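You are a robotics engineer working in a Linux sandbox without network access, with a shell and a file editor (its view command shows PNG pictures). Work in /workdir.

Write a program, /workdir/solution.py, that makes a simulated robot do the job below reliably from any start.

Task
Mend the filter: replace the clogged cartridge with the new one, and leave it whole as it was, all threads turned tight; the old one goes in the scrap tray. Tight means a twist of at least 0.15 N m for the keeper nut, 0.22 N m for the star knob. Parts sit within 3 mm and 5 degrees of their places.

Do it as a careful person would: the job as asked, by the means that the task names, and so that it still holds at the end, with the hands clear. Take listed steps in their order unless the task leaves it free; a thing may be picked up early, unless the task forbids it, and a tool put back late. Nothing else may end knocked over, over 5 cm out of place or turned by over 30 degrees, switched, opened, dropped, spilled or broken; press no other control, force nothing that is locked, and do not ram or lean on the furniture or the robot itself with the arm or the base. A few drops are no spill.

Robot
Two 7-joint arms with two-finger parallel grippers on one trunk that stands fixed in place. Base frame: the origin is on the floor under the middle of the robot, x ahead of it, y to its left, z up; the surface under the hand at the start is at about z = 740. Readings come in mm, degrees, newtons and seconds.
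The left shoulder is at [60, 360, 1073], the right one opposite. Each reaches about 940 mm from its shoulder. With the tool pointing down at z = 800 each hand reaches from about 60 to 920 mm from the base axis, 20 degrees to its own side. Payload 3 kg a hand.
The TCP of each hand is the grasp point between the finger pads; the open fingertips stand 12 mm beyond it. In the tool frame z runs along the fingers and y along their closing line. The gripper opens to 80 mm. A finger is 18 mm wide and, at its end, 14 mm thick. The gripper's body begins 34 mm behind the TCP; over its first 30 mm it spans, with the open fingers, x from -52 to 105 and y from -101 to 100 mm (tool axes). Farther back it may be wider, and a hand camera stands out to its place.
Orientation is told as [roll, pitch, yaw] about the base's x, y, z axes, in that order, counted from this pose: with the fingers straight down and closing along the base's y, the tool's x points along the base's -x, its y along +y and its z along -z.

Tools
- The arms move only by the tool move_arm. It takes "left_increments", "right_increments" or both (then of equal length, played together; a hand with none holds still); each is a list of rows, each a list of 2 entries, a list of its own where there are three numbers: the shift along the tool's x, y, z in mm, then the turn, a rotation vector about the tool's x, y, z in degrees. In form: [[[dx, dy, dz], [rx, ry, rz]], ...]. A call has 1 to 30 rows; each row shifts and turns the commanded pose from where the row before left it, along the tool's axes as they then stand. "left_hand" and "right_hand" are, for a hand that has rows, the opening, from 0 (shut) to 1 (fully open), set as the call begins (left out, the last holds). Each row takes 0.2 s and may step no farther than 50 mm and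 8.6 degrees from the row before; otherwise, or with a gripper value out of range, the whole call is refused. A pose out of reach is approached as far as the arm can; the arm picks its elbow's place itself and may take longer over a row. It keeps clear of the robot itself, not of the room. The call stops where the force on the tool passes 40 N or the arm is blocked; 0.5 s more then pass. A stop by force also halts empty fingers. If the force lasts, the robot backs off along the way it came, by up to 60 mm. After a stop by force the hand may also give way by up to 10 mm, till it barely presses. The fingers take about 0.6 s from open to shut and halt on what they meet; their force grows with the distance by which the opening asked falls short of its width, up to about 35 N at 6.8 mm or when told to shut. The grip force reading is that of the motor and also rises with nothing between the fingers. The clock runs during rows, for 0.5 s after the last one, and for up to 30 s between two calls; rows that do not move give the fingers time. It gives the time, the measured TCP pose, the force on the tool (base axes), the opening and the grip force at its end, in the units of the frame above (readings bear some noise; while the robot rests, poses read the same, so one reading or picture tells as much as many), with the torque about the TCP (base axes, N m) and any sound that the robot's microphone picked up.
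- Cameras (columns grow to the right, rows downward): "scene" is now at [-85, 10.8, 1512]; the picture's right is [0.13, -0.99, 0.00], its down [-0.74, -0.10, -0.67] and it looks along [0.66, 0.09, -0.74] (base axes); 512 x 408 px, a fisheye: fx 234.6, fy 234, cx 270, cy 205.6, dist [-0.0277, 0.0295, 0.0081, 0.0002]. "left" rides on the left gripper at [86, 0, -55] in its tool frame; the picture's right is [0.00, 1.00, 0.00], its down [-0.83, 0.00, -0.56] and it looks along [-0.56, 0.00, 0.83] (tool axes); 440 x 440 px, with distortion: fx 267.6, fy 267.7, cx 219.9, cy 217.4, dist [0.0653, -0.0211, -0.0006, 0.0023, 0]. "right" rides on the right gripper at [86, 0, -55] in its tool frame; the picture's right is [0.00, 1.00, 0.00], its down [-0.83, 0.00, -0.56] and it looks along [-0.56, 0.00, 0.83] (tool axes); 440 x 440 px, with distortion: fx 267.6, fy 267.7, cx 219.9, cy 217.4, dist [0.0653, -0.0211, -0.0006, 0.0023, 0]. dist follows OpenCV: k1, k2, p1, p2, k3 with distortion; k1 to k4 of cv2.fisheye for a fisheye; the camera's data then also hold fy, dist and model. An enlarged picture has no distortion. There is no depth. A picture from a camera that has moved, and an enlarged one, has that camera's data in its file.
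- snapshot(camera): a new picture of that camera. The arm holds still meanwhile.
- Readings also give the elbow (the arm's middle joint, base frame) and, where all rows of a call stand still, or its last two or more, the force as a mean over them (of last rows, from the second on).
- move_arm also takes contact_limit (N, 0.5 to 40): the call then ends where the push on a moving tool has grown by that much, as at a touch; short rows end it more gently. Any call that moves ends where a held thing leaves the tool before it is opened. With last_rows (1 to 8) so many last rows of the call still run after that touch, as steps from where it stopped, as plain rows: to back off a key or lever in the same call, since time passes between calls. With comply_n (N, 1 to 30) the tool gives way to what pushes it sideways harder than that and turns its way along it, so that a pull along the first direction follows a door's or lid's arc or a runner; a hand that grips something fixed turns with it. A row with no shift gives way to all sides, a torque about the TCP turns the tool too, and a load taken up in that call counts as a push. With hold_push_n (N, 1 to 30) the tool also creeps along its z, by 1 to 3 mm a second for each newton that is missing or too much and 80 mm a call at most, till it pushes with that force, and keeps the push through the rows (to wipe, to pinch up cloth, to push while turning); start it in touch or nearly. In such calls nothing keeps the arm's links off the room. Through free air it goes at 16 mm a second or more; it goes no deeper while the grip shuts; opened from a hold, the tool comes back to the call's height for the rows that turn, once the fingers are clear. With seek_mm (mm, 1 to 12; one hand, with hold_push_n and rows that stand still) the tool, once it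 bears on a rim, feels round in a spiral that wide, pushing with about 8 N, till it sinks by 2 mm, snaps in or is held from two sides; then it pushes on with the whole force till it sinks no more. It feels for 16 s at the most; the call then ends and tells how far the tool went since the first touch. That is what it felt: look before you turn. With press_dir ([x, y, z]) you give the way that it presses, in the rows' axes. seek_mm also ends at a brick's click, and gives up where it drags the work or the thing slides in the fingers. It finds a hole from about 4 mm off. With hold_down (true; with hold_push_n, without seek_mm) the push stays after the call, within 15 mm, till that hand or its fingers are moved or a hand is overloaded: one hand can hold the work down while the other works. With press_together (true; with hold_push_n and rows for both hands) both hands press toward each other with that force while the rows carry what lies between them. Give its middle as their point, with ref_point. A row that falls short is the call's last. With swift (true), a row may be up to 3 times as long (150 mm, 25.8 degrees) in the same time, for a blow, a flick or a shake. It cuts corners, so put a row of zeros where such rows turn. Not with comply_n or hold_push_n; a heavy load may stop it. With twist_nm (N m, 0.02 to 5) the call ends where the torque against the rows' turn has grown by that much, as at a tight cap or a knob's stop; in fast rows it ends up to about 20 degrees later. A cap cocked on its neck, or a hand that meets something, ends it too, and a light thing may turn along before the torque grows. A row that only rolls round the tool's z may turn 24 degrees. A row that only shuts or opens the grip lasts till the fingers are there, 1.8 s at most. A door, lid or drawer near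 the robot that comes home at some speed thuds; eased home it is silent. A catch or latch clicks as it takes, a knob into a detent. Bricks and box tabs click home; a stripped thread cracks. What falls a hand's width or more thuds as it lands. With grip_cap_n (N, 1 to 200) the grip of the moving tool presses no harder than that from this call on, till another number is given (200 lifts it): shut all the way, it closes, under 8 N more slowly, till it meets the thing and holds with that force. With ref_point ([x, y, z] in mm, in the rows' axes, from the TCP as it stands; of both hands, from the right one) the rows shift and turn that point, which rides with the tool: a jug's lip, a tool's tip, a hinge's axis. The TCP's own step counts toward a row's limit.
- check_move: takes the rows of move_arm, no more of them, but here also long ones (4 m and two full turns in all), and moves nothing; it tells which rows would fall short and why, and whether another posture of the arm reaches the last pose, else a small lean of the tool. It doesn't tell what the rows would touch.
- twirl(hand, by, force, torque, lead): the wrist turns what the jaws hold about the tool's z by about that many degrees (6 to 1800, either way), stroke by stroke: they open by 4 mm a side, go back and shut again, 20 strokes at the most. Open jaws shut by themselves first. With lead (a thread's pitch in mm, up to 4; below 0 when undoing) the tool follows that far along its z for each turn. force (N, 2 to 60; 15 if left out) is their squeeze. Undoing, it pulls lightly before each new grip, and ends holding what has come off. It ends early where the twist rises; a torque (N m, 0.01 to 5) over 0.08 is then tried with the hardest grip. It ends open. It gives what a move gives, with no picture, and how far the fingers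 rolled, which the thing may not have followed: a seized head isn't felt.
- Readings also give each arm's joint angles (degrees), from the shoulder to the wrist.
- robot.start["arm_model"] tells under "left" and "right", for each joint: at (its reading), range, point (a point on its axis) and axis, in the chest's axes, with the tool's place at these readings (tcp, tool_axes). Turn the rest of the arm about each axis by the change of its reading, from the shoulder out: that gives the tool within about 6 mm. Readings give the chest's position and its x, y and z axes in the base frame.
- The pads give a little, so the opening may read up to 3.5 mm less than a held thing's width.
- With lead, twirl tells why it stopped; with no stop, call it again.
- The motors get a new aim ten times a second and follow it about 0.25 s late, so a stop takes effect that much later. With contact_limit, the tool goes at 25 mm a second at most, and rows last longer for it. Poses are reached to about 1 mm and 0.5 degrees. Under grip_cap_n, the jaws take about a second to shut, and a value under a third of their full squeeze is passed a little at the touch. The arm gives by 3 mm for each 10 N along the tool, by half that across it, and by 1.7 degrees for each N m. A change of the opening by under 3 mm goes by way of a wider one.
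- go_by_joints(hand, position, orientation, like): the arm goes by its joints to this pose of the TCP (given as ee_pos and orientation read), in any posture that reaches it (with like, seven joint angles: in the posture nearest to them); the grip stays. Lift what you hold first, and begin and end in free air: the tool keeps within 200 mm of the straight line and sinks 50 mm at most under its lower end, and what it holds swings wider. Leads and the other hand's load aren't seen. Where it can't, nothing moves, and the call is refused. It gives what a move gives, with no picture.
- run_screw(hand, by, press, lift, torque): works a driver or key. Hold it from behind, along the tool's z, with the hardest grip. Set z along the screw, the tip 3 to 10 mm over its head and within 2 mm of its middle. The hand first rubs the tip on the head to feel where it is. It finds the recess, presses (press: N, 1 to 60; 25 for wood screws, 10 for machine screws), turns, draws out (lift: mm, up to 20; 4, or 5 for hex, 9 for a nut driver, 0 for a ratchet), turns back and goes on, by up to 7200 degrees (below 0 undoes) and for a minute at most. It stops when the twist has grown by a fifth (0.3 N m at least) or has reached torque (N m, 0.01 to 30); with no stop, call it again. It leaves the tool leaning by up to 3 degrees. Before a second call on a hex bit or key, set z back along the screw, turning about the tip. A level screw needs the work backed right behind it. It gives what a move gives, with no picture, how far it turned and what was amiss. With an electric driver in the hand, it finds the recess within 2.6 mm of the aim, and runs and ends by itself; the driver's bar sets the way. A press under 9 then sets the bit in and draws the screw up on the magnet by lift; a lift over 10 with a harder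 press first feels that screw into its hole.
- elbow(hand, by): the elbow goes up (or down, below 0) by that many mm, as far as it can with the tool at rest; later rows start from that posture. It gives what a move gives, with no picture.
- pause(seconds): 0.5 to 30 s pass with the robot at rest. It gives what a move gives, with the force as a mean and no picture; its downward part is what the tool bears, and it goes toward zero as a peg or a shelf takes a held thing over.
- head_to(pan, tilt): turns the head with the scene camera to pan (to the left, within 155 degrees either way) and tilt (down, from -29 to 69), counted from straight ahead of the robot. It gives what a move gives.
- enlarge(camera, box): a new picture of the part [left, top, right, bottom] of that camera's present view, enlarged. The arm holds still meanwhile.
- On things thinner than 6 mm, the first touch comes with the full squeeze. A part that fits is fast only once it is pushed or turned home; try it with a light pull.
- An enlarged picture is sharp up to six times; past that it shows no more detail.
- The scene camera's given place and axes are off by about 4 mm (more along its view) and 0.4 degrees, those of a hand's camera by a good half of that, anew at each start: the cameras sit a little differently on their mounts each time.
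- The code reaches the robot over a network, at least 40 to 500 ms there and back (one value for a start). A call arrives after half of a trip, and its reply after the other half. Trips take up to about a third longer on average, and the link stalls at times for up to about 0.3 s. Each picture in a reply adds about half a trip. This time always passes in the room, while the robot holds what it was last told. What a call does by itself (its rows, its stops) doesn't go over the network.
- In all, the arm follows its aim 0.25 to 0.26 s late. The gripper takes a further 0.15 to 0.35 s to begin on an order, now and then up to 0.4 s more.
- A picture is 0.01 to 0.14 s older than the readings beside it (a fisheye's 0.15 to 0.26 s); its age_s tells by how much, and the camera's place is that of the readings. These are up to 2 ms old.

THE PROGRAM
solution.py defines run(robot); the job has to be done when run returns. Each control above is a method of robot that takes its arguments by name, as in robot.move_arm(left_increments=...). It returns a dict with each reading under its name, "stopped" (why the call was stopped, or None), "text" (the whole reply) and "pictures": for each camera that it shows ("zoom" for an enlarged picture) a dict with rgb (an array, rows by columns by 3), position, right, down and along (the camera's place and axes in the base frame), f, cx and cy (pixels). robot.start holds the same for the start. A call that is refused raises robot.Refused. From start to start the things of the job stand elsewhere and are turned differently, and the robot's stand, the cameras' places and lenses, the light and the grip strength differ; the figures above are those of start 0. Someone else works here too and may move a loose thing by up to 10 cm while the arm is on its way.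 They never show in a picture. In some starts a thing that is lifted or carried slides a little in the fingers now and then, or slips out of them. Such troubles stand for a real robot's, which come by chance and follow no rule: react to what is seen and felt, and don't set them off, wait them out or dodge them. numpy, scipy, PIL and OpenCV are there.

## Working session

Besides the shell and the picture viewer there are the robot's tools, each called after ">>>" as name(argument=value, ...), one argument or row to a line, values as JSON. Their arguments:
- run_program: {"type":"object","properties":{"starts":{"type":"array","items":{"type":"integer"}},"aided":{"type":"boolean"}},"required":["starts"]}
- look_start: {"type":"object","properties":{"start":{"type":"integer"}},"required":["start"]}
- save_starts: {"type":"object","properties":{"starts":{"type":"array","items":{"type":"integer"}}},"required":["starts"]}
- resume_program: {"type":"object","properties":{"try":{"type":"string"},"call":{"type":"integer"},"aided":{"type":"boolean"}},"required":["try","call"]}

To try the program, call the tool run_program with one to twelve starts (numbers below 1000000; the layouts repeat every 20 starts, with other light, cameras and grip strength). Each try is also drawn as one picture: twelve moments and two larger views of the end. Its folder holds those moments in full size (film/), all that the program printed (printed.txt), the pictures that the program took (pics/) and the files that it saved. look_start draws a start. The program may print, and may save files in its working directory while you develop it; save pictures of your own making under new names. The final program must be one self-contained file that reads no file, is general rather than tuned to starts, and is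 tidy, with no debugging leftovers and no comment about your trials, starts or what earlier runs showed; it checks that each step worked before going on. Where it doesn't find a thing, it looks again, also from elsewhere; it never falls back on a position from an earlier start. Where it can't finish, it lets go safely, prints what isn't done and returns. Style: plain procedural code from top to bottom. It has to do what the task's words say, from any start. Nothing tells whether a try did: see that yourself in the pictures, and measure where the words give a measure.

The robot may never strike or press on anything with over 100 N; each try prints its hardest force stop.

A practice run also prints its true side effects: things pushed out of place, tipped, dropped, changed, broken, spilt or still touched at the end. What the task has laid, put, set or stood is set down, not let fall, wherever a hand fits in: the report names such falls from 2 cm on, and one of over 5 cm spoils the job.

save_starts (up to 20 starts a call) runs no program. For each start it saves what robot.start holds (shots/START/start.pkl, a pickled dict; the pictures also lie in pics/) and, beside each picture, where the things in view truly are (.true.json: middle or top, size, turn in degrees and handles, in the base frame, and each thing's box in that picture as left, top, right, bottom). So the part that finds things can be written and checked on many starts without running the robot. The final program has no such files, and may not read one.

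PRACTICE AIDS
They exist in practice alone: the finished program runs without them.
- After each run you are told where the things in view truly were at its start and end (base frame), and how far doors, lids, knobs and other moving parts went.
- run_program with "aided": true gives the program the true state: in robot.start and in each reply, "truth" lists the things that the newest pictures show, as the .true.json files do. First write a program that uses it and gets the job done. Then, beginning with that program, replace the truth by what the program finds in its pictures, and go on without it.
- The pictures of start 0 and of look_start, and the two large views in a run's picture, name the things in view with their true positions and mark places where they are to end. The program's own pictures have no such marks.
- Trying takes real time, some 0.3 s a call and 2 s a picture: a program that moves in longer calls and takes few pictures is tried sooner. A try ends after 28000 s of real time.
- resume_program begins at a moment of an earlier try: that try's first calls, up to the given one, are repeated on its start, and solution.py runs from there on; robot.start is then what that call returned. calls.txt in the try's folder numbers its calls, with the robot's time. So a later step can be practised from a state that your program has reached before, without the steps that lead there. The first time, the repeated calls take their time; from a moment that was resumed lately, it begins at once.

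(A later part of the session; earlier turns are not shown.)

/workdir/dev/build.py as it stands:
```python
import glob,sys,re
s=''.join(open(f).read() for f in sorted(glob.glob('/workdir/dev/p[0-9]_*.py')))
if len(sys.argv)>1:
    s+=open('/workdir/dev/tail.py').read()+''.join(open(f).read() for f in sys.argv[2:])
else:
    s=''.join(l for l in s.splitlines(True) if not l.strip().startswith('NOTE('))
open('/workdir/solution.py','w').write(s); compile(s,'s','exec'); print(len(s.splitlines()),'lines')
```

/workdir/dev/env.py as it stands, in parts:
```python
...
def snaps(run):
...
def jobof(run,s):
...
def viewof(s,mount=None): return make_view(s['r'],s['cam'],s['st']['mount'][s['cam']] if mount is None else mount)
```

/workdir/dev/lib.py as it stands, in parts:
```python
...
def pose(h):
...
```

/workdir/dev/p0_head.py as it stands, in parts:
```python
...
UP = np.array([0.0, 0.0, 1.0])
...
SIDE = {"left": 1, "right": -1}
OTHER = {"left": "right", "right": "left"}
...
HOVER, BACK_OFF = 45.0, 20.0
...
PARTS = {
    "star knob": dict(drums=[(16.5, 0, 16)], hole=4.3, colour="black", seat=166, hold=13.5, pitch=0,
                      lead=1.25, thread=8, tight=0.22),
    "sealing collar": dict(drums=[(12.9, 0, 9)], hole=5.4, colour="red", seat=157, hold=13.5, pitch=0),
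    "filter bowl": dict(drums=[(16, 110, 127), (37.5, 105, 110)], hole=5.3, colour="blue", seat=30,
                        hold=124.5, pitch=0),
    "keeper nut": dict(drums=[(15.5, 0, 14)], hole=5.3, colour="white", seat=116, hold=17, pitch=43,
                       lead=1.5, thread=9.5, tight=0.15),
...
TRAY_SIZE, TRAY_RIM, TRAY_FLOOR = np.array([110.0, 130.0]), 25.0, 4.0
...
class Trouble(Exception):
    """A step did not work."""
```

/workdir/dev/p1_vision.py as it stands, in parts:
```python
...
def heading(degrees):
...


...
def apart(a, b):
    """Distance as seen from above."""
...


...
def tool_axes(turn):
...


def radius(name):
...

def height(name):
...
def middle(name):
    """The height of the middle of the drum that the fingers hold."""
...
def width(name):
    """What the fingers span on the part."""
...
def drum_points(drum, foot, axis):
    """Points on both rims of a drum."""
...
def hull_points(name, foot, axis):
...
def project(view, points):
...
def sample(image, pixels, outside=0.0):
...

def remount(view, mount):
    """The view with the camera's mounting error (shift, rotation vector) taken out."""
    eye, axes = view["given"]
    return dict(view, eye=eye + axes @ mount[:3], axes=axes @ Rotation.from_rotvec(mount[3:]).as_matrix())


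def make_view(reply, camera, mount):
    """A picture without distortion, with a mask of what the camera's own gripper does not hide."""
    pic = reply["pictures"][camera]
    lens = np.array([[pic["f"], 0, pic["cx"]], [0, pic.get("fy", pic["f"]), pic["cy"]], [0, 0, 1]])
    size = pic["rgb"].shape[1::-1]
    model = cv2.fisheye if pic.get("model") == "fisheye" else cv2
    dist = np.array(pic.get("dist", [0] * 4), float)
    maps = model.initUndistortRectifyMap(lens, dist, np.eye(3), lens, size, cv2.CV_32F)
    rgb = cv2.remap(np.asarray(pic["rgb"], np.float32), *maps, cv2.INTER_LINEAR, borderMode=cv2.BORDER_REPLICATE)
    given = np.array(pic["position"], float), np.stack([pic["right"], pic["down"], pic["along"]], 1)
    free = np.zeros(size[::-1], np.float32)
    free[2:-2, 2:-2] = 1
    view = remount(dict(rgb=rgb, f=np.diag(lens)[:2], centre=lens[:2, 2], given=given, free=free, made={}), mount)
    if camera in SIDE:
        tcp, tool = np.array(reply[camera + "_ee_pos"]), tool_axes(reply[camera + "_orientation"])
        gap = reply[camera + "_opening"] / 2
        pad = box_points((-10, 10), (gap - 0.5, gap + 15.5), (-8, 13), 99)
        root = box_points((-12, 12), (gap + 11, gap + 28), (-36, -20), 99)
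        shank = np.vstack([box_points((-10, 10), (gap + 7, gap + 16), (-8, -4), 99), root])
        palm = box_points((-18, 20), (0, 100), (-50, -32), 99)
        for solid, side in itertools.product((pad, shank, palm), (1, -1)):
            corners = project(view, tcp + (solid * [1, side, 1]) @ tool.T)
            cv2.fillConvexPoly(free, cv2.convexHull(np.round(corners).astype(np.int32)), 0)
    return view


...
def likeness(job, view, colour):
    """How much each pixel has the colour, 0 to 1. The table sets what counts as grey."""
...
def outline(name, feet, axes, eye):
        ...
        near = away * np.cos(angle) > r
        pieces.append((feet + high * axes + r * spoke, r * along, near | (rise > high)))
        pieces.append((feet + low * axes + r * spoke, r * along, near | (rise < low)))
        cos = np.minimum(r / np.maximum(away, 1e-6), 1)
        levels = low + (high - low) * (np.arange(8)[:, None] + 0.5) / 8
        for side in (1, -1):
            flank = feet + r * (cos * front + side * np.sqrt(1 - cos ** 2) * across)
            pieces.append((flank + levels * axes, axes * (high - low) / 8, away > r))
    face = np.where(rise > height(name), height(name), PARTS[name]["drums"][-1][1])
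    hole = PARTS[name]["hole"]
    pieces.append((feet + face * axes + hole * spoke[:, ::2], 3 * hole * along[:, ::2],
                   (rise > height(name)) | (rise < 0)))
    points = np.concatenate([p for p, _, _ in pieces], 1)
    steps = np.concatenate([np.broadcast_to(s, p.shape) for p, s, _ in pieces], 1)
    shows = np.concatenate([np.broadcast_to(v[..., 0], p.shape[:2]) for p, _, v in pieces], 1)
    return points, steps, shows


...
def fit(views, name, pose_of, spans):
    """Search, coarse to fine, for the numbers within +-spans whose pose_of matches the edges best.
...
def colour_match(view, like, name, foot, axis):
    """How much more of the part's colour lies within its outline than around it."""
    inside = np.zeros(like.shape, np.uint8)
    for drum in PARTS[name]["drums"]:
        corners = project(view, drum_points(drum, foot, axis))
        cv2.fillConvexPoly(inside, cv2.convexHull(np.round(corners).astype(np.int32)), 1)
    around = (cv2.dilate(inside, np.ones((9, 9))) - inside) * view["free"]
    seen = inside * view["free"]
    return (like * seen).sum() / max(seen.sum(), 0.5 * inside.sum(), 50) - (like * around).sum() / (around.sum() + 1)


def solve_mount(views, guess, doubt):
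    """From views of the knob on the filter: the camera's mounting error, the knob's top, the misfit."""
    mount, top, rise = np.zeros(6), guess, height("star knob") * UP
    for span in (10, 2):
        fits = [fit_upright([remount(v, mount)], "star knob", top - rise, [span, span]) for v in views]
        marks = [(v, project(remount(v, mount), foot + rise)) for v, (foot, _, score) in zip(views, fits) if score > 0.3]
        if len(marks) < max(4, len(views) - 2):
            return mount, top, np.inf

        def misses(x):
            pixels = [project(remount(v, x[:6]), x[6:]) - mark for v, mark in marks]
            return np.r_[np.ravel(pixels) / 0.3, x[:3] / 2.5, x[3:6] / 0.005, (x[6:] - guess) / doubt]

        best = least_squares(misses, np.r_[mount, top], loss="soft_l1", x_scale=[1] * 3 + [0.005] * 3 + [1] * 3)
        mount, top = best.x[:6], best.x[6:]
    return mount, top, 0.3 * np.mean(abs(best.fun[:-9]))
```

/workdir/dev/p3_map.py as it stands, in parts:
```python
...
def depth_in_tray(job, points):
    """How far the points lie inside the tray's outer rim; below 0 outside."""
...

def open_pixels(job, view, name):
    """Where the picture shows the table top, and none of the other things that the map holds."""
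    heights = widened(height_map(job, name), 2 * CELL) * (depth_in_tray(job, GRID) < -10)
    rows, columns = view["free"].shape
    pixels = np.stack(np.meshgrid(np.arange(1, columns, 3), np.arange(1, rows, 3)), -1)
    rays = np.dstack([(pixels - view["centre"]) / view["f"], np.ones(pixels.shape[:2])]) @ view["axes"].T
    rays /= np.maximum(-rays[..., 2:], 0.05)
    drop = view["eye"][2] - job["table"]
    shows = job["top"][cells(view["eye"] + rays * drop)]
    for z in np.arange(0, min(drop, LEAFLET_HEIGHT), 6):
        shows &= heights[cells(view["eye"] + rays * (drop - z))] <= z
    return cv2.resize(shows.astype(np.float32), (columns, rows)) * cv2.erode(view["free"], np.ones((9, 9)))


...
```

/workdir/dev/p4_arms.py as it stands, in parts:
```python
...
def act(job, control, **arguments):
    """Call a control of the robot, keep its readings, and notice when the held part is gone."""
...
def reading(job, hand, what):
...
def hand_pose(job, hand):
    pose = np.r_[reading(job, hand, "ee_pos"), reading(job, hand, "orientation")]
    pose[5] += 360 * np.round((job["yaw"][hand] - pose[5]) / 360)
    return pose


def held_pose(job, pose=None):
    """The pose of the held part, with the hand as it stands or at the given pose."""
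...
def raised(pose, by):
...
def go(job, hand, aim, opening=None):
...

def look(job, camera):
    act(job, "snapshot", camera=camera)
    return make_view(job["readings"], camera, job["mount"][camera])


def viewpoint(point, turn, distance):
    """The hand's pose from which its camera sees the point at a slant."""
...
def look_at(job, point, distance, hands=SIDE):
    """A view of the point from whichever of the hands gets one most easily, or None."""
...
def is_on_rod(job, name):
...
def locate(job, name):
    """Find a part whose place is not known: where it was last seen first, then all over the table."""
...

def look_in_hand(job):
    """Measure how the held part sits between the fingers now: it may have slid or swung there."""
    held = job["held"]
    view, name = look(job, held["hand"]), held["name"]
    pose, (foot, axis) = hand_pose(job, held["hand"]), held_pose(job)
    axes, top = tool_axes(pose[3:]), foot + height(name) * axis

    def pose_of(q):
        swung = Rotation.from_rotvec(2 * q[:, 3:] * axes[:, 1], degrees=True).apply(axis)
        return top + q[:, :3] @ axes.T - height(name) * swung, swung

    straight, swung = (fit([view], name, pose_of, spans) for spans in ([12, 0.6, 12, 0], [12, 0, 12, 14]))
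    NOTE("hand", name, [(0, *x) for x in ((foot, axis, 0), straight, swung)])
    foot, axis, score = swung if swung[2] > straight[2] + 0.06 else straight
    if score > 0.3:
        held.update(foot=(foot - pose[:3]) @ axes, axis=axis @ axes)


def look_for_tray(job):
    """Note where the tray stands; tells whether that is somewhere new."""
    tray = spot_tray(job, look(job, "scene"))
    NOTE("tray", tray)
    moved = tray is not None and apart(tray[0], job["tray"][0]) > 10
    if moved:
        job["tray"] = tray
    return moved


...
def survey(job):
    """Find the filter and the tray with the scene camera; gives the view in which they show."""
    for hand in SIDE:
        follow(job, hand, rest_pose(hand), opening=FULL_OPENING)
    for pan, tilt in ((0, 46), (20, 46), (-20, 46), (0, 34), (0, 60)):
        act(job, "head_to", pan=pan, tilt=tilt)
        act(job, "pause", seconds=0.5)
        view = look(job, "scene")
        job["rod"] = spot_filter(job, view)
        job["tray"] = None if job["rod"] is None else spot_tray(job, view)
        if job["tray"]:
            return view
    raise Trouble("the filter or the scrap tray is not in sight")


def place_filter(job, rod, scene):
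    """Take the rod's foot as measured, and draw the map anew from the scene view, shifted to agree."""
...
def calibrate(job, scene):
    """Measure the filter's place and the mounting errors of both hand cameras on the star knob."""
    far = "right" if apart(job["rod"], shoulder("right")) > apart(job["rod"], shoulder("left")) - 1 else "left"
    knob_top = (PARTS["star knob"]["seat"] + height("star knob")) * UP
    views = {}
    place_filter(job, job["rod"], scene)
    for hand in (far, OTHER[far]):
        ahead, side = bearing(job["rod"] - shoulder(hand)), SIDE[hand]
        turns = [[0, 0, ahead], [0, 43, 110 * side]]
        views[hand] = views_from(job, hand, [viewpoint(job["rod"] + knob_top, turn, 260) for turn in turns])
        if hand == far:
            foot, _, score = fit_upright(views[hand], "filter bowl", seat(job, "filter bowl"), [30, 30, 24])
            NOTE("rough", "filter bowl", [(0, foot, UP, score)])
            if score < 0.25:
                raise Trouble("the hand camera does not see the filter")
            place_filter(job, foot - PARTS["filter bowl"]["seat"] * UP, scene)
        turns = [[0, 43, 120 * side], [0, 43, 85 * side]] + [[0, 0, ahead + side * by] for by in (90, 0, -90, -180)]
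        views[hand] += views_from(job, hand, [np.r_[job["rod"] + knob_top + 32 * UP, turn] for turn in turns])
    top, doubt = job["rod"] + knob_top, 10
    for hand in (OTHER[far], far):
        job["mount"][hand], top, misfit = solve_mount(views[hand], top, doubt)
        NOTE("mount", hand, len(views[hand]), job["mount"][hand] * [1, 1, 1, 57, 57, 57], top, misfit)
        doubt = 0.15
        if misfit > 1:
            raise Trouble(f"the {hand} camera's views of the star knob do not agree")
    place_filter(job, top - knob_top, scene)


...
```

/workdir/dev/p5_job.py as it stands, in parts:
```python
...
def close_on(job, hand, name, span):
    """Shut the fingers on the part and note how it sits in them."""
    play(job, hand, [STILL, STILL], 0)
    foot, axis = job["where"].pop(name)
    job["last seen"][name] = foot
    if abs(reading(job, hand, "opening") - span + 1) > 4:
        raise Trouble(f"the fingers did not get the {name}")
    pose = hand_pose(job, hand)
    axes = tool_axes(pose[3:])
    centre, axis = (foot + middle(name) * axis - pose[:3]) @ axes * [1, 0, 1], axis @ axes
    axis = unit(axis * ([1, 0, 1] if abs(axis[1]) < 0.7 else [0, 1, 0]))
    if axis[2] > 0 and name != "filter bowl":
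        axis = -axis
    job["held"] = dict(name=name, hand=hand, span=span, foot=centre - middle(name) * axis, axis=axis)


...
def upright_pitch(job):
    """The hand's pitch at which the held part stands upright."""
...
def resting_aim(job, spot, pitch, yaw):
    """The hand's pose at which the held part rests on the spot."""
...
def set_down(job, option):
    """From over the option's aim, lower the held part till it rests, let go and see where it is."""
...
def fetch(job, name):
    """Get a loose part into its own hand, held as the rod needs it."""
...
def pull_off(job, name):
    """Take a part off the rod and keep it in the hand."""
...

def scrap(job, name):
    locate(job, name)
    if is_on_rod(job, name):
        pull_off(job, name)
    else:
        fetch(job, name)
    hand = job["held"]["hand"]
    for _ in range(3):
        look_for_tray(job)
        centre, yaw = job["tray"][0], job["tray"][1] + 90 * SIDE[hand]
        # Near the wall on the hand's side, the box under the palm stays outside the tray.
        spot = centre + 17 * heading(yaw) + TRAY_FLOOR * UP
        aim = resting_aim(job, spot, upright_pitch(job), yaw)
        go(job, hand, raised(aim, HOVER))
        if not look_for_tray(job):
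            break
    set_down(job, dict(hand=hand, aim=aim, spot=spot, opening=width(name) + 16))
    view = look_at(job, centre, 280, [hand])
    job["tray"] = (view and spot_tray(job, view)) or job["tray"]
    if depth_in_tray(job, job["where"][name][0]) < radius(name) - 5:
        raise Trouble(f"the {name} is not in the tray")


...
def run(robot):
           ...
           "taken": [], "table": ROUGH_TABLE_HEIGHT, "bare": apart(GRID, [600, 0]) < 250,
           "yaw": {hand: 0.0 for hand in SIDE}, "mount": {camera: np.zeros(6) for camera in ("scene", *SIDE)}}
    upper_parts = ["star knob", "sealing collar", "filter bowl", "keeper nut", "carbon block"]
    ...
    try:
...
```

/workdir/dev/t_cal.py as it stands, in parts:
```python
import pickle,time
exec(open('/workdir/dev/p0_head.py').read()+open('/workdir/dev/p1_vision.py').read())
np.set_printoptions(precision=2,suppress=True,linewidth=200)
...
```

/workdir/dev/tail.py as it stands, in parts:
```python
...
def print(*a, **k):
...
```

View /workdir/pics/cal.png

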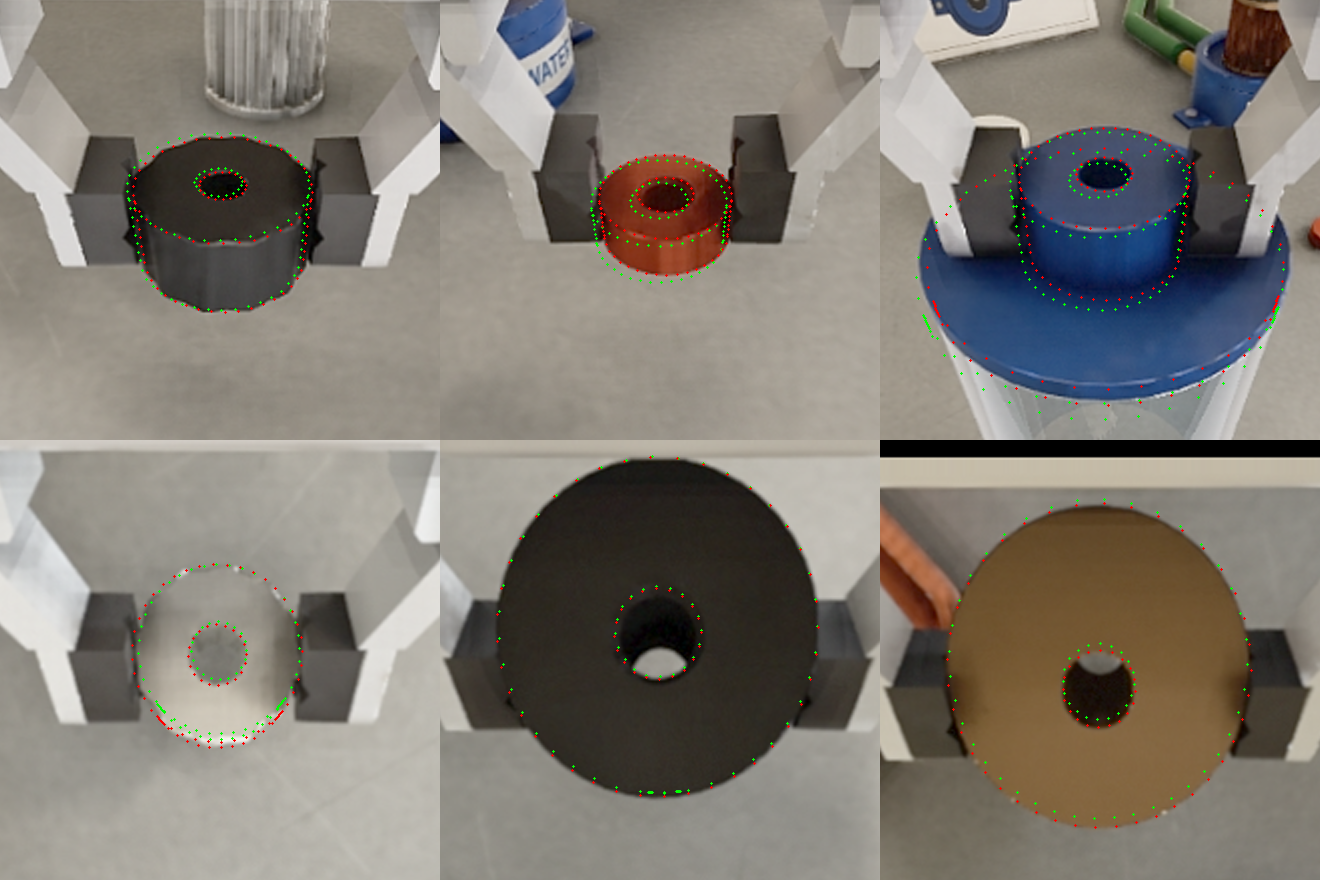

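```bash
cd /workdir && cat > dev/ed.py <<'E'
import re
def sub(f,a,b,n=1):
    p='/workdir/dev/'+f; s=open(p).read(); assert s.count(a)==n,(f,a[:60],s.count(a)); open(p,'w').write(s.replace(a,b))
def fn(f,name,new):
    p='/workdir/dev/'+f; s=open(p).read()
    m=re.search(r'^def %s\(.*?(?=\n\n\n|\Z)'%name,s,re.S|re.M); assert m,name
    tail=s[m.end():]
    if new is None: s=s[:m.start()].rstrip('\n')+tail+('' if tail else '\n')
    else: s=s[:m.start()]+new.strip('\n')+(tail or '\n')
    open(p,'w').write(s)
E
cat > /tmp/e.py <<'E'
exec(open('/workdir/dev/ed.py').read())
sub('p1_vision.py','''    face = np.where(rise > height(name), height(name), PARTS[name]["drums"][-1][1])
    hole = PARTS[name]["hole"]
    pieces.append((feet + face * axes + hole * spoke[:, ::2], 3 * hole * along[:, ::2],
                   (rise > height(name)) | (rise < 0)))
''','''    hole, ends = PARTS[name]["hole"], (height(name), PARTS[name]["drums"][-1][1])
    mouth, far_end = np.where(rise > height(name), *ends), np.where(rise < height(name), *ends)
    facing = (rise > height(name)) | (rise < 0)
    rim, step = hole * spoke[:, ::2], 3 * hole * along[:, ::2]
    passage = rim + (out - rim) * (ends[0] - ends[1]) / (abs(rise - far_end) + 1e-6)
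    pieces.append((feet + mouth * axes + rim, step, facing))
    pieces.append((feet + far_end * axes + rim, step, facing & (np.linalg.norm(passage, axis=-1, keepdims=True) < hole)))
''')
sub('p0_head.py','drums=[(12.9, 0, 9)], hole=5.4','drums=[(12.5, 0, 9)], hole=5.0')
sub('p0_head.py','drums=[(16, 110, 127), (37.5, 105, 110)], hole=5.3','drums=[(15.6, 110, 127), (36, 106, 110)], hole=5.0')
sub('p0_head.py','drums=[(15.5, 0, 14)], hole=5.3','drums=[(15.8, 0, 14)], hole=5.3')
sub('p3_map.py','''def open_pixels(job''','''def fit_tray(job, view):
    """The tray near where it was, orange inside its outline and grey outside: its middle and yaw, or None."""
    vote = (likeness(job, view, "orange") - likeness(job, view, "grey")) * view["free"]
    sides, shares = np.repeat(np.arange(4), 8), np.tile(np.linspace(-0.4, 0.4, 8), 4)
    out, along = TRAY_SIZE[sides % 2] / 2, TRAY_SIZE[1 - sides % 2] * shares
    (centre, yaw), best = job["tray"], np.zeros(3)
    for step, counts in ((12, (11, 11, 7)), (4, (3, 3, 3)), (1, (3, 3, 3))):
        trial = best + step * np.array(list(itertools.product(*(range(-n, n + 1) for n in counts))))
        facing = yaw + trial[:, 2:] + 90 * sides
        normal = heading(facing)
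        rim = centre + trial[:, None] * [1, 1, 0] + out[:, None] * normal + along[:, None] * heading(facing + 90)
        rim[..., 2] += TRAY_RIM * (np.sum((view["eye"] - rim) * normal, -1) < 0)
        score = np.mean([np.sign(by) * sample(vote, project(view, rim - by * normal))
                         for by in (-18, -8, -2, 2, 8, 18)], (0, 2)) - np.linalg.norm(trial, axis=1) / 5000
        best = trial[score.argmax()]
    NOTE("tray", best, score.max())
    return (centre + best * [1, 1, 0], yaw + best[2]) if score.max() > 0.25 else None


def open_pixels(job''')
sub('p4_arms.py','''    pose = np.r_[reading(job, hand, "ee_pos"), reading''','''    pose = np.r_[reading(job, hand, "ee_pos") + job["bias"][hand], reading''')
fn('p4_arms.py','look','''
def look(job, camera):
    act(job, "snapshot", camera=camera)
    view = make_view(job["readings"], camera, job["mount"][camera])
    return dict(view, eye=view["eye"] + job["bias"].get(camera, 0))
''')
fn('p4_arms.py','look_in_hand','''
def look_in_hand(job, resting=False):
    """Measure how the held part sits between the fingers: it may have slid or swung there.

    The distance is told by the part's size. That is gauged while the part still rests at a known height.
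    """
    held = job["held"]
    view, name = look(job, held["hand"]), held["name"]
    pose, (foot, axis) = hand_pose(job, held["hand"]), held_pose(job)
    axes, top, eye = tool_axes(pose[3:]), foot + height(name) * axis, view["eye"]

    def pose_of(q):
        swung = Rotation.from_rotvec(2 * q[:, 3:] * axes[:, 1], degrees=True).apply(axis)
        return eye + (top - eye) / held["gauge"] + q[:, :3] @ axes.T - height(name) * swung, swung

    straight = fit([view], name, pose_of, [5, 1, 5, 0] if resting else [14, 1, 14, 0])
    swung = straight if resting else fit([view], name, pose_of, [14, 0, 14, 14])
    foot, new_axis, score = swung if swung[2] > straight[2] + 0.05 else straight
    sight = foot + height(name) * new_axis - eye
    if score > 0.3:
        held["gauge"] = (top - eye)[2] / sight[2] if resting else held["gauge"]
        foot = eye + held["gauge"] * sight - height(name) * new_axis
        NOTE("hand", name, [(held["gauge"], *held_pose(job), 0), (straight[2], foot, new_axis, swung[2])])
        held.update(foot=(foot - pose[:3]) @ axes * [1, abs(held["axis"][1]) > 0.7, 1], axis=new_axis @ axes)
''')
fn('p4_arms.py','look_for_tray','''
def look_for_tray(job, view):
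    """Note where the tray stands, from this view or a wider one; tells whether that is somewhere new."""
    centre, yaw = job["tray"]
    for distance in (300, 420, None):
        if view and job["held"]:
            blank(view["free"], view, hull_points(job["held"]["name"], *held_pose(job)))
        tray = view and fit_tray(job, view)
        if tray:
            job["tray"] = tray
            return apart(tray[0], centre) > 6 or abs(tray[1] - yaw) > 8
        view = distance and look_at(job, centre, distance, [job["busy"]] if job["held"] else SIDE)
    raise Trouble("the scrap tray is not to be found")
''')
sub('p1_vision.py','''def remount(view''','''def blank(image, view, points, value=0):
    """Paint over what the points span in the view."""
    corners = np.clip(project(view, points), -5000, 5000)
    cv2.fillConvexPoly(image, cv2.convexHull(np.round(corners).astype(np.int32)), value)


def remount(view''')
sub('p1_vision.py','''            corners = project(view, tcp + (solid * [1, side, 1]) @ tool.T)
            cv2.fillConvexPoly(free, cv2.convexHull(np.round(corners).astype(np.int32)), 0)
''','''            blank(free, view, tcp + (solid * [1, side, 1]) @ tool.T)
''')
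sub('p1_vision.py','''        corners = project(view, drum_points(drum, foot, axis))
        cv2.fillConvexPoly(inside, cv2.convexHull(np.round(corners).astype(np.int32)), 1)
''','''        blank(inside, view, drum_points(drum, foot, axis), 1)
''')
sub('p4_arms.py','''    top, doubt = job["rod"] + knob_top, 10
    for hand in (OTHER[far], far):
        job["mount"][hand], top, misfit = solve_mount(views[hand], top, doubt)
        NOTE("mount", hand, len(views[hand]), job["mount"][hand] * [1, 1, 1, 57, 57, 57], top, misfit)
        doubt = 0.15
        if misfit > 1:
            raise Trouble(f"the {hand} camera's views of the star knob do not agree")
    place_filter(job, top - knob_top, scene)
''','''    for hand in SIDE:
        job["mount"][hand], tops[hand], misfit = solve_mount(views[hand], job["rod"] + knob_top)
        NOTE("mount", hand, len(views[hand]), job["mount"][hand] * [1, 1, 1, 57, 57, 57], tops[hand], misfit)
        if misfit > 1:
            raise Trouble(f"the {hand} camera's views of the star knob do not agree")
    top = (tops["left"] + tops["right"]) / 2
    job["bias"] = {hand: top - tops[hand] for hand in SIDE}
    place_filter(job, top - knob_top, scene)
''')
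sub('p4_arms.py','    views = {}\n','    views, tops = {}, {}\n')
sub('p4_arms.py','''"""Measure the filter's place and the mounting errors of both hand cameras on the star knob."""''','''"""Measure on the star knob where the filter stands, and the errors of both arms and their cameras."""''')
sub('p1_vision.py','solve_mount(views, guess, doubt)','solve_mount(views, guess)')
sub('p1_vision.py','(x[6:] - guess) / doubt','(x[6:] - guess) / 10')
sub('p5_job.py','''foot=centre - middle(name) * axis, axis=axis)
''','''foot=centre - middle(name) * axis, axis=axis, gauge=1.0)
    look_in_hand(job, resting=True)
''')
fn('p5_job.py','scrap','''
def scrap(job, name):
    locate(job, name)
    if is_on_rod(job, name):
        pull_off(job, name)
    else:
        fetch(job, name)
    hand = job["held"]["hand"]
    for _ in range(4):
        centre, yaw = job["tray"]
        quarter = round((90 * SIDE[hand] - yaw) / 90)
        # Near the wall on the hand's side, the box under the palm stays outside the tray.
        spot = centre + (TRAY_SIZE[quarter % 2] / 2 - 48) * heading(yaw + 90 * quarter) + TRAY_FLOOR * UP
        aim = resting_aim(job, spot, upright_pitch(job), yaw + 90 * quarter)
        go(job, hand, raised(aim, HOVER))
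        if not look_for_tray(job, look(job, hand)):
            break
    set_down(job, dict(hand=hand, aim=aim, spot=spot, opening=width(name) + 16))
    look_for_tray(job, None)
    if depth_in_tray(job, job["where"][name][0]) < radius(name) - 5:
        raise Trouble(f"the {name} is not in the tray")
''')
sub('p5_job.py','''"yaw": {hand: 0.0 for hand in SIDE}, "mount"''','''"yaw": dict.fromkeys(SIDE, 0.0), "bias": dict.fromkeys(SIDE, 0.0),
           "mount"''')
E
python3 /tmp/e.py && cat > /tmp/a.py <<'E'
exec(open('/workdir/dev/env.py').read())
S=snaps('015_start0')
def NOTE(*a): print('   ',*a)
for s in S:
    if s['n'] in (247,250,260,264,268,272,275,279,235):
        j=jobof('015_start0',s); j['bias']=dict(left=0,right=0); j['tray']=(np.array([660,-300,740.]),10); v=viewof(s)
        if j['held']: blank(v['free'],v,hull_points(j['held']['name'],*held_pose(j)))
        t=time.time(); print(s['n'],s['cam'],fit_tray(j,v),[ (k,x['centre'],x['yaw']) for k,x in s['truth'].items() if 'tray' in k],round(time.time()-t,2))
E
python3 /tmp/a.py; python3 dev/build.py dev
```

```text
    tray [ 20.  81. -22.] 0.10774311731511163
235 right None [('scrap tray', [700.0, -270.0, 752.0], -90.0)] 0.2
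    tray [ 39.  27. -11.] 0.5428814175772764
247 scene (array([ 699., -273.,  740.]), np.float64(-1.0)) [('scrap tray', [700.0, -270.0, 752.0], -90.0)] 0.17
    tray [47. 33. -7.] 0.3477166170552818
250 scene (array([ 707., -267.,  740.]), np.float64(3.0)) [('scrap tray', [700.0, -270.0, 752.0], -90.0)] 0.17
    tray [ 33.  44. -22.] 0.19372268905852022
260 right None [('scrap tray', [700.0, -270.0, 752.0], -90.0)] 0.16
    tray [ 33.  44. -28.] 0.21491870314684758
264 right None [('scrap tray', [700.0, -270.0, 752.0], -90.0)] 0.15
    tray [  3. 115. -74.] 0.14712710857216027
268 right None [('scrap tray', [700.0, -270.0, 752.0], -90.0)] 0.14
    tray [ 40.  28. -11.] 0.5933315088641663
272 right (array([ 700., -272.,  740.]), np.float64(-1.0)) [('scrap tray', [700.0, -270.0, 752.0], -90.0)] 0.16
    tray [ 37.  34. -15.] 0.23997003293445746
275 right None [('scrap tray', [700.0, -270.0, 752.0], -90.0)] 0.15
    tray [ 36.  42. -19.] 0.2082569699630271
279 right None [('scrap tray', [700.0, -270.0, 752.0], -90.0)] 0.15
1420 lines
```

```bash
cd /workdir && cat > /tmp/e.py <<'E'
exec(open('/workdir/dev/ed.py').read())
sub('p5_job.py','''            break
    set_down(job, dict(hand''','''            break
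    go(job, hand, raised(aim, HOVER))
    set_down(job, dict(hand''')
E
python3 /tmp/e.py; python3 dev/build.py dev; nproc
```

```text
1421 lines
2
```

>>> run_program(
  starts=[0,3,5,7,8,11,13,19],
  aided=true,
)

```text
start 0: the program ran to its end; ended at 1473 s after 699 calls; force stops 3, the hardest at 40 N; side effects: none; picture: runs/016_start0/film.png
truly, at the start (base frame, mm): new cartridge middle [655.0, 234.0, 765.0], turned 123.0 degrees; carbon block middle [685.0, 0.0, 838.0], turned -90.0 degrees; filter bowl middle [685.0, 0.0, 833.0], turned -90.0 degrees; sealing collar middle [685.0, 0.0, 901.0], turned -90.0 degrees; star knob middle [685.0, 0.0, 914.0], turned -90.0 degrees; clogged cartridge middle [685.0, 0.0, 795.0], turned -90.0 degrees; scrap top [700.0, -270.0, 744.0], turned -90.0 degrees; scrap tray middle [700.0, -270.0, 752.0], turned -90.0 degrees
truly, at the end (base frame, mm): new cartridge middle [685.0, -1.0, 795.0], turned 124.0 degrees; carbon block middle [686.0, 1.0, 838.0], turned -91.0 degrees; filter bowl middle [685.0, -1.0, 833.0], turned -85.0 degrees; sealing collar middle [685.0, 1.0, 901.0], turned -66.0 degrees; star knob middle [685.0, 0.0, 914.0], turned -82.0 degrees; clogged cartridge middle [697.0, -267.0, 769.0], turned -78.0 degrees; scrap top [700.0, -270.0, 744.0], turned -90.0 degrees
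Setback: the left arm did not get through: stopped in row 1 (left hand): the force on the tool passed its limit at 40 N (the readings are from after the stop); the commanded pose is now the measured one.
Setback: the left arm did not get through: stopped in row 1 (left hand): the force on the tool passed its limit at 40 N (the readings are from after the stop); the commanded pose is now the measured one.
Setback: the left arm did not get through: stopped in row 1 (left hand): the force on the tool passed its limit at 40 N (the readings are from after the stop); the commanded pose is now the measured one.
Setback: the clogged cartridge met something on its way down.
The keeper nut is tight: 0.31 N m.
Setback: the sealing collar has shifted in the fingers.
Setback: the sealing collar has shifted in the fingers.
The star knob is tight: 0.41 N m.
The filter is whole and tight, with the new cartridge; the clogged one is in the tray.

start 3: the program ran to its end; ended at 1102 s after 609 calls; force stops 0; side effects: none; picture: runs/016_start3/film.png
truly, at the start (base frame, mm): new cartridge middle [744.0, 147.0, 765.0], turned -101.0 degrees; carbon block middle [685.0, 0.0, 838.0], turned -90.0 degrees; filter bowl middle [685.0, 0.0, 833.0], turned -90.0 degrees; sealing collar middle [685.0, 0.0, 901.0], turned -90.0 degrees; star knob middle [685.0, 0.0, 914.0], turned -90.0 degrees; clogged cartridge middle [685.0, 0.0, 795.0], turned -90.0 degrees; scrap top [700.0, -270.0, 744.0], turned -90.0 degrees; scrap tray middle [700.0, -270.0, 752.0], turned -90.0 degrees; leaflet middle [913.0, 345.0, 873.0], turned -88.0 degrees
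truly, at the end (base frame, mm): new cartridge middle [685.0, -1.0, 795.0], turned -100.0 degrees; carbon block middle [420.0, -182.0, 758.0], turned -90.0 degrees; filter bowl middle [458.0, -38.0, 803.0], turned -90.0 degrees; keeper nut middle [519.0, -139.0, 747.0], turned -10.0 degrees; star knob middle [522.0, 120.0, 748.0], turned -67.0 degrees; clogged cartridge middle [700.0, -287.0, 769.0], turned -84.0 degrees; scrap top [700.0, -270.0, 744.0], turned -90.0 degrees
Setback: the new cartridge does not show on the rod.
Setback: the new cartridge is not to be found.
Setback: the new cartridge is not to be found.
Setback: the right arm did not get through: out of reach.
Setback: the new cartridge is not to be found.
Setback: the new cartridge is not to be found.
Stopped: 6 attempts with the new cartridge have failed. Not done: put on the new cartridge, put on the carbon block, put on the keeper nut, put on the filter bowl, put on the sealing collar, put on the star knob.

start 5: the program ran to its end; ended at 1299 s after 671 calls; force stops 0; side effects: none; picture: runs/016_start5/film.png
truly, at the start (base frame, mm): new cartridge middle [512.0, 215.0, 765.0], turned -130.0 degrees; carbon block middle [635.0, 150.0, 838.0], turned -90.0 degrees; filter bowl middle [635.0, 150.0, 833.0], turned -90.0 degrees; sealing collar middle [635.0, 150.0, 901.0], turned -90.0 degrees; star knob middle [635.0, 150.0, 914.0], turned -90.0 degrees; clogged cartridge middle [635.0, 150.0, 795.0], turned -90.0 degrees; scrap top [650.0, -120.0, 744.0], turned -90.0 degrees
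truly, at the end (base frame, mm): new cartridge middle [635.0, 149.0, 795.0], turned -171.0 degrees; carbon block middle [380.0, 60.0, 758.0], turned -90.0 degrees; filter bowl middle [639.0, 382.0, 803.0], turned -90.0 degrees; keeper nut middle [481.0, 19.0, 747.0], turned -18.0 degrees; star knob middle [480.0, 320.0, 748.0], turned -52.0 degrees; clogged cartridge middle [659.0, -114.0, 769.0], turned -83.0 degrees; scrap top [651.0, -120.0, 744.0], turned -90.0 degrees
Setback: the new cartridge does not show on the rod.
Setback: the new cartridge is not to be found.
Setback: the new cartridge is not to be found.
Setback: the new cartridge is not to be found.
Setback: the new cartridge is not to be found.
Setback: the new cartridge is not to be found.
Stopped: 6 attempts with the new cartridge have failed. Not done: put on the new cartridge, put on the carbon block, put on the keeper nut, put on the filter bowl, put on the sealing collar, put on the star knob.

start 7: the program ran to its end; ended at 1697 s after 741 calls; force stops 0; side effects: none; picture: runs/016_start7/film.png
truly, at the start (base frame, mm): new cartridge middle [812.0, 176.0, 765.0], turned -159.0 degrees; carbon block middle [735.0, 50.0, 838.0], turned -90.0 degrees; filter bowl middle [735.0, 50.0, 833.0], turned -90.0 degrees; sealing collar middle [735.0, 50.0, 901.0], turned -90.0 degrees; star knob middle [735.0, 50.0, 914.0], turned -90.0 degrees; clogged cartridge middle [735.0, 50.0, 795.0], turned -90.0 degrees; scrap top [750.0, -220.0, 744.0], turned -90.0 degrees
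truly, at the end (base frame, mm): new cartridge middle [735.0, 49.0, 795.0], turned -163.0 degrees; carbon block middle [734.0, 50.0, 838.0], turned -94.0 degrees; filter bowl middle [734.0, 51.0, 833.0], turned -113.0 degrees; star knob middle [735.0, 50.0, 914.0], turned -87.0 degrees; clogged cartridge middle [750.0, -237.0, 769.0], turned -84.0 degrees; scrap top [750.0, -220.0, 744.0], turned -90.0 degrees
Setback: the new cartridge does not show on the rod.
Setback: the new cartridge is not to be found.
Setback: the keeper nut slipped out of the fingers.
The keeper nut is tight: 0.32 N m.
Setback: the sealing collar is caught on the rod.
The star knob is tight: 0.48 N m.
The filter is whole and tight, with the new cartridge; the clogged one is in the tray.

start 8: the program ran to its end; ended at 3115 s after 1172 calls; force stops 3, the hardest at 40 N; side effects: none; picture: runs/016_start8/film.png
truly, at the start (base frame, mm): new cartridge middle [792.0, 146.0, 765.0], turned 12.0 degrees; carbon block middle [635.0, 50.0, 838.0], turned -90.0 degrees; filter bowl middle [635.0, 50.0, 833.0], turned -90.0 degrees; sealing collar middle [635.0, 50.0, 901.0], turned -90.0 degrees; star knob middle [635.0, 50.0, 914.0], turned -90.0 degrees; clogged cartridge middle [635.0, 50.0, 795.0], turned -90.0 degrees; scrap top [650.0, -220.0, 744.0], turned -90.0 degrees; scrap tray middle [650.0, -220.0, 752.0], turned -90.0 degrees
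truly, at the end (base frame, mm): new cartridge middle [635.0, 51.0, 795.0], turned 11.0 degrees; carbon block middle [635.0, 51.0, 838.0], turned -92.0 degrees; filter bowl middle [635.0, 51.0, 833.0], turned -116.0 degrees; sealing collar middle [635.0, 50.0, 901.0], turned -101.0 degrees; star knob middle [635.0, 50.0, 914.0], turned -92.0 degrees; clogged cartridge middle [656.0, -214.0, 769.0], turned -79.0 degrees; scrap top [650.0, -220.0, 744.0], turned -90.0 degrees
Setback: the keeper nut is caught on the rod.
The keeper nut is tight: 0.37 N m.
Setback: the keeper nut did not go home.
The keeper nut is tight: 0.31 N m.
Setback: the keeper nut did not go home.
Setback: the keeper nut is caught on the rod.
The keeper nut is tight: 0.35 N m.
Setback: the left arm did not get through: stopped in row 1 (left hand): the force on the tool passed its limit at 40 N (the readings are from after the stop); the commanded pose is now the measured one.
Setback: the sealing collar is caught on the rod.
The star knob is tight: 0.45 N m.
The filter is whole and tight, with the new cartridge; the clogged one is in the tray.

start 11: the program ran to its end; ended at 57 s after 42 calls; force stops 0; side effects: none; picture: runs/016_start11/film.png
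truly, at the start (base frame, mm): new cartridge middle [592.0, 263.0, 765.0], turned -52.0 degrees; carbon block middle [735.0, 100.0, 838.0], turned -90.0 degrees; filter bowl middle [735.0, 100.0, 833.0], turned -90.0 degrees; sealing collar middle [735.0, 100.0, 901.0], turned -90.0 degrees; star knob middle [735.0, 100.0, 914.0], turned -90.0 degrees; clogged cartridge middle [735.0, 100.0, 795.0], turned -90.0 degrees; scrap top [750.0, -170.0, 744.0], turned -90.0 degrees; scrap tray middle [750.0, -170.0, 752.0], turned -90.0 degrees
truly, at the end (base frame, mm): new cartridge middle [592.0, 263.0, 765.0], turned -52.0 degrees; carbon block middle [735.0, 100.0, 838.0], turned -90.0 degrees; filter bowl middle [735.0, 100.0, 833.0], turned -90.0 degrees; sealing collar middle [735.0, 100.0, 901.0], turned -90.0 degrees; star knob middle [735.0, 100.0, 914.0], turned -90.0 degrees; clogged cartridge middle [735.0, 100.0, 795.0], turned -90.0 degrees; scrap top [750.0, -170.0, 744.0], turned -90.0 degrees
Stopped: the left camera's views of the star knob do not agree. Not done: take off the star knob, take off the sealing collar, take off the filter bowl, take off the keeper nut, take off the carbon block, scrap the clogged cartridge, put on the new cartridge, put on the carbon block, put on the keeper nut, put on the filter bowl, put on the sealing collar, put on the star knob.

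start 13: the program ran to its end; ended at 82 s after 58 calls; force stops 0; side effects: none; picture: runs/016_start13/film.png
truly, at the start (base frame, mm): new cartridge middle [559.0, 68.0, 765.0], turned -168.0 degrees; carbon block middle [685.0, 100.0, 838.0], turned -90.0 degrees; filter bowl middle [685.0, 100.0, 833.0], turned -90.0 degrees; sealing collar middle [685.0, 100.0, 901.0], turned -90.0 degrees; star knob middle [685.0, 100.0, 914.0], turned -90.0 degrees; clogged cartridge middle [685.0, 100.0, 795.0], turned -90.0 degrees; scrap top [700.0, -170.0, 744.0], turned -90.0 degrees; scrap tray middle [700.0, -170.0, 752.0], turned -90.0 degrees
truly, at the end (base frame, mm): new cartridge middle [559.0, 68.0, 765.0], turned -168.0 degrees; carbon block middle [685.0, 100.0, 838.0], turned -90.0 degrees; filter bowl middle [685.0, 100.0, 833.0], turned -90.0 degrees; sealing collar middle [685.0, 100.0, 901.0], turned -90.0 degrees; star knob middle [685.0, 100.0, 914.0], turned -90.0 degrees; clogged cartridge middle [685.0, 100.0, 795.0], turned -90.0 degrees; scrap top [700.0, -170.0, 744.0], turned -90.0 degrees
Stopped: the left camera's views of the star knob do not agree. Not done: take off the star knob, take off the sealing collar, take off the filter bowl, take off the keeper nut, take off the carbon block, scrap the clogged cartridge, put on the new cartridge, put on the carbon block, put on the keeper nut, put on the filter bowl, put on the sealing collar, put on the star knob.

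start 19: the program ran to its end; ended at 1804 s after 930 calls; force stops 1, the hardest at 40 N; side effects: none; picture: runs/016_start19/film.png
truly, at the start (base frame, mm): new cartridge middle [545.0, 196.0, 765.0], turned 142.0 degrees; carbon block middle [635.0, -50.0, 838.0], turned -90.0 degrees; filter bowl middle [635.0, -50.0, 833.0], turned -90.0 degrees; sealing collar middle [635.0, -50.0, 901.0], turned -90.0 degrees; star knob middle [635.0, -50.0, 914.0], turned -90.0 degrees; clogged cartridge middle [635.0, -50.0, 795.0], turned -90.0 degrees; scrap top [650.0, -320.0, 744.0], turned -90.0 degrees; leaflet middle [852.0, 269.0, 873.0], turned -78.0 degrees; scrap tray middle [650.0, -320.0, 752.0], turned -90.0 degrees
truly, at the end (base frame, mm): new cartridge middle [635.0, -51.0, 795.0], turned 145.0 degrees; carbon block middle [635.0, -49.0, 838.0], turned -79.0 degrees; filter bowl middle [635.0, -50.0, 833.0], turned -73.0 degrees; sealing collar middle [635.0, -49.0, 901.0], turned -85.0 degrees; star knob middle [635.0, -50.0, 914.0], turned -99.0 degrees; clogged cartridge middle [645.0, -335.0, 769.0], turned -83.0 degrees; scrap top [650.0, -320.0, 744.0], turned -90.0 degrees
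Setback: the new cartridge does not show on the rod.
Setback: the new cartridge is not to be found.
The keeper nut is tight: 0.32 N m.
Setback: the left arm did not get through: stopped in row 1 (left hand): the force on the tool passed its limit at 40 N (the readings are from after the stop); the commanded pose is now the measured one.
Setback: the hand could not get round the filter bowl.
Setback: the hand could not get round the filter bowl.
Setback: the hand could not get round the filter bowl.
The star knob is tight: 0.48 N m.
The filter is whole and tight, with the new cartridge; the clogged one is in the tray.
```

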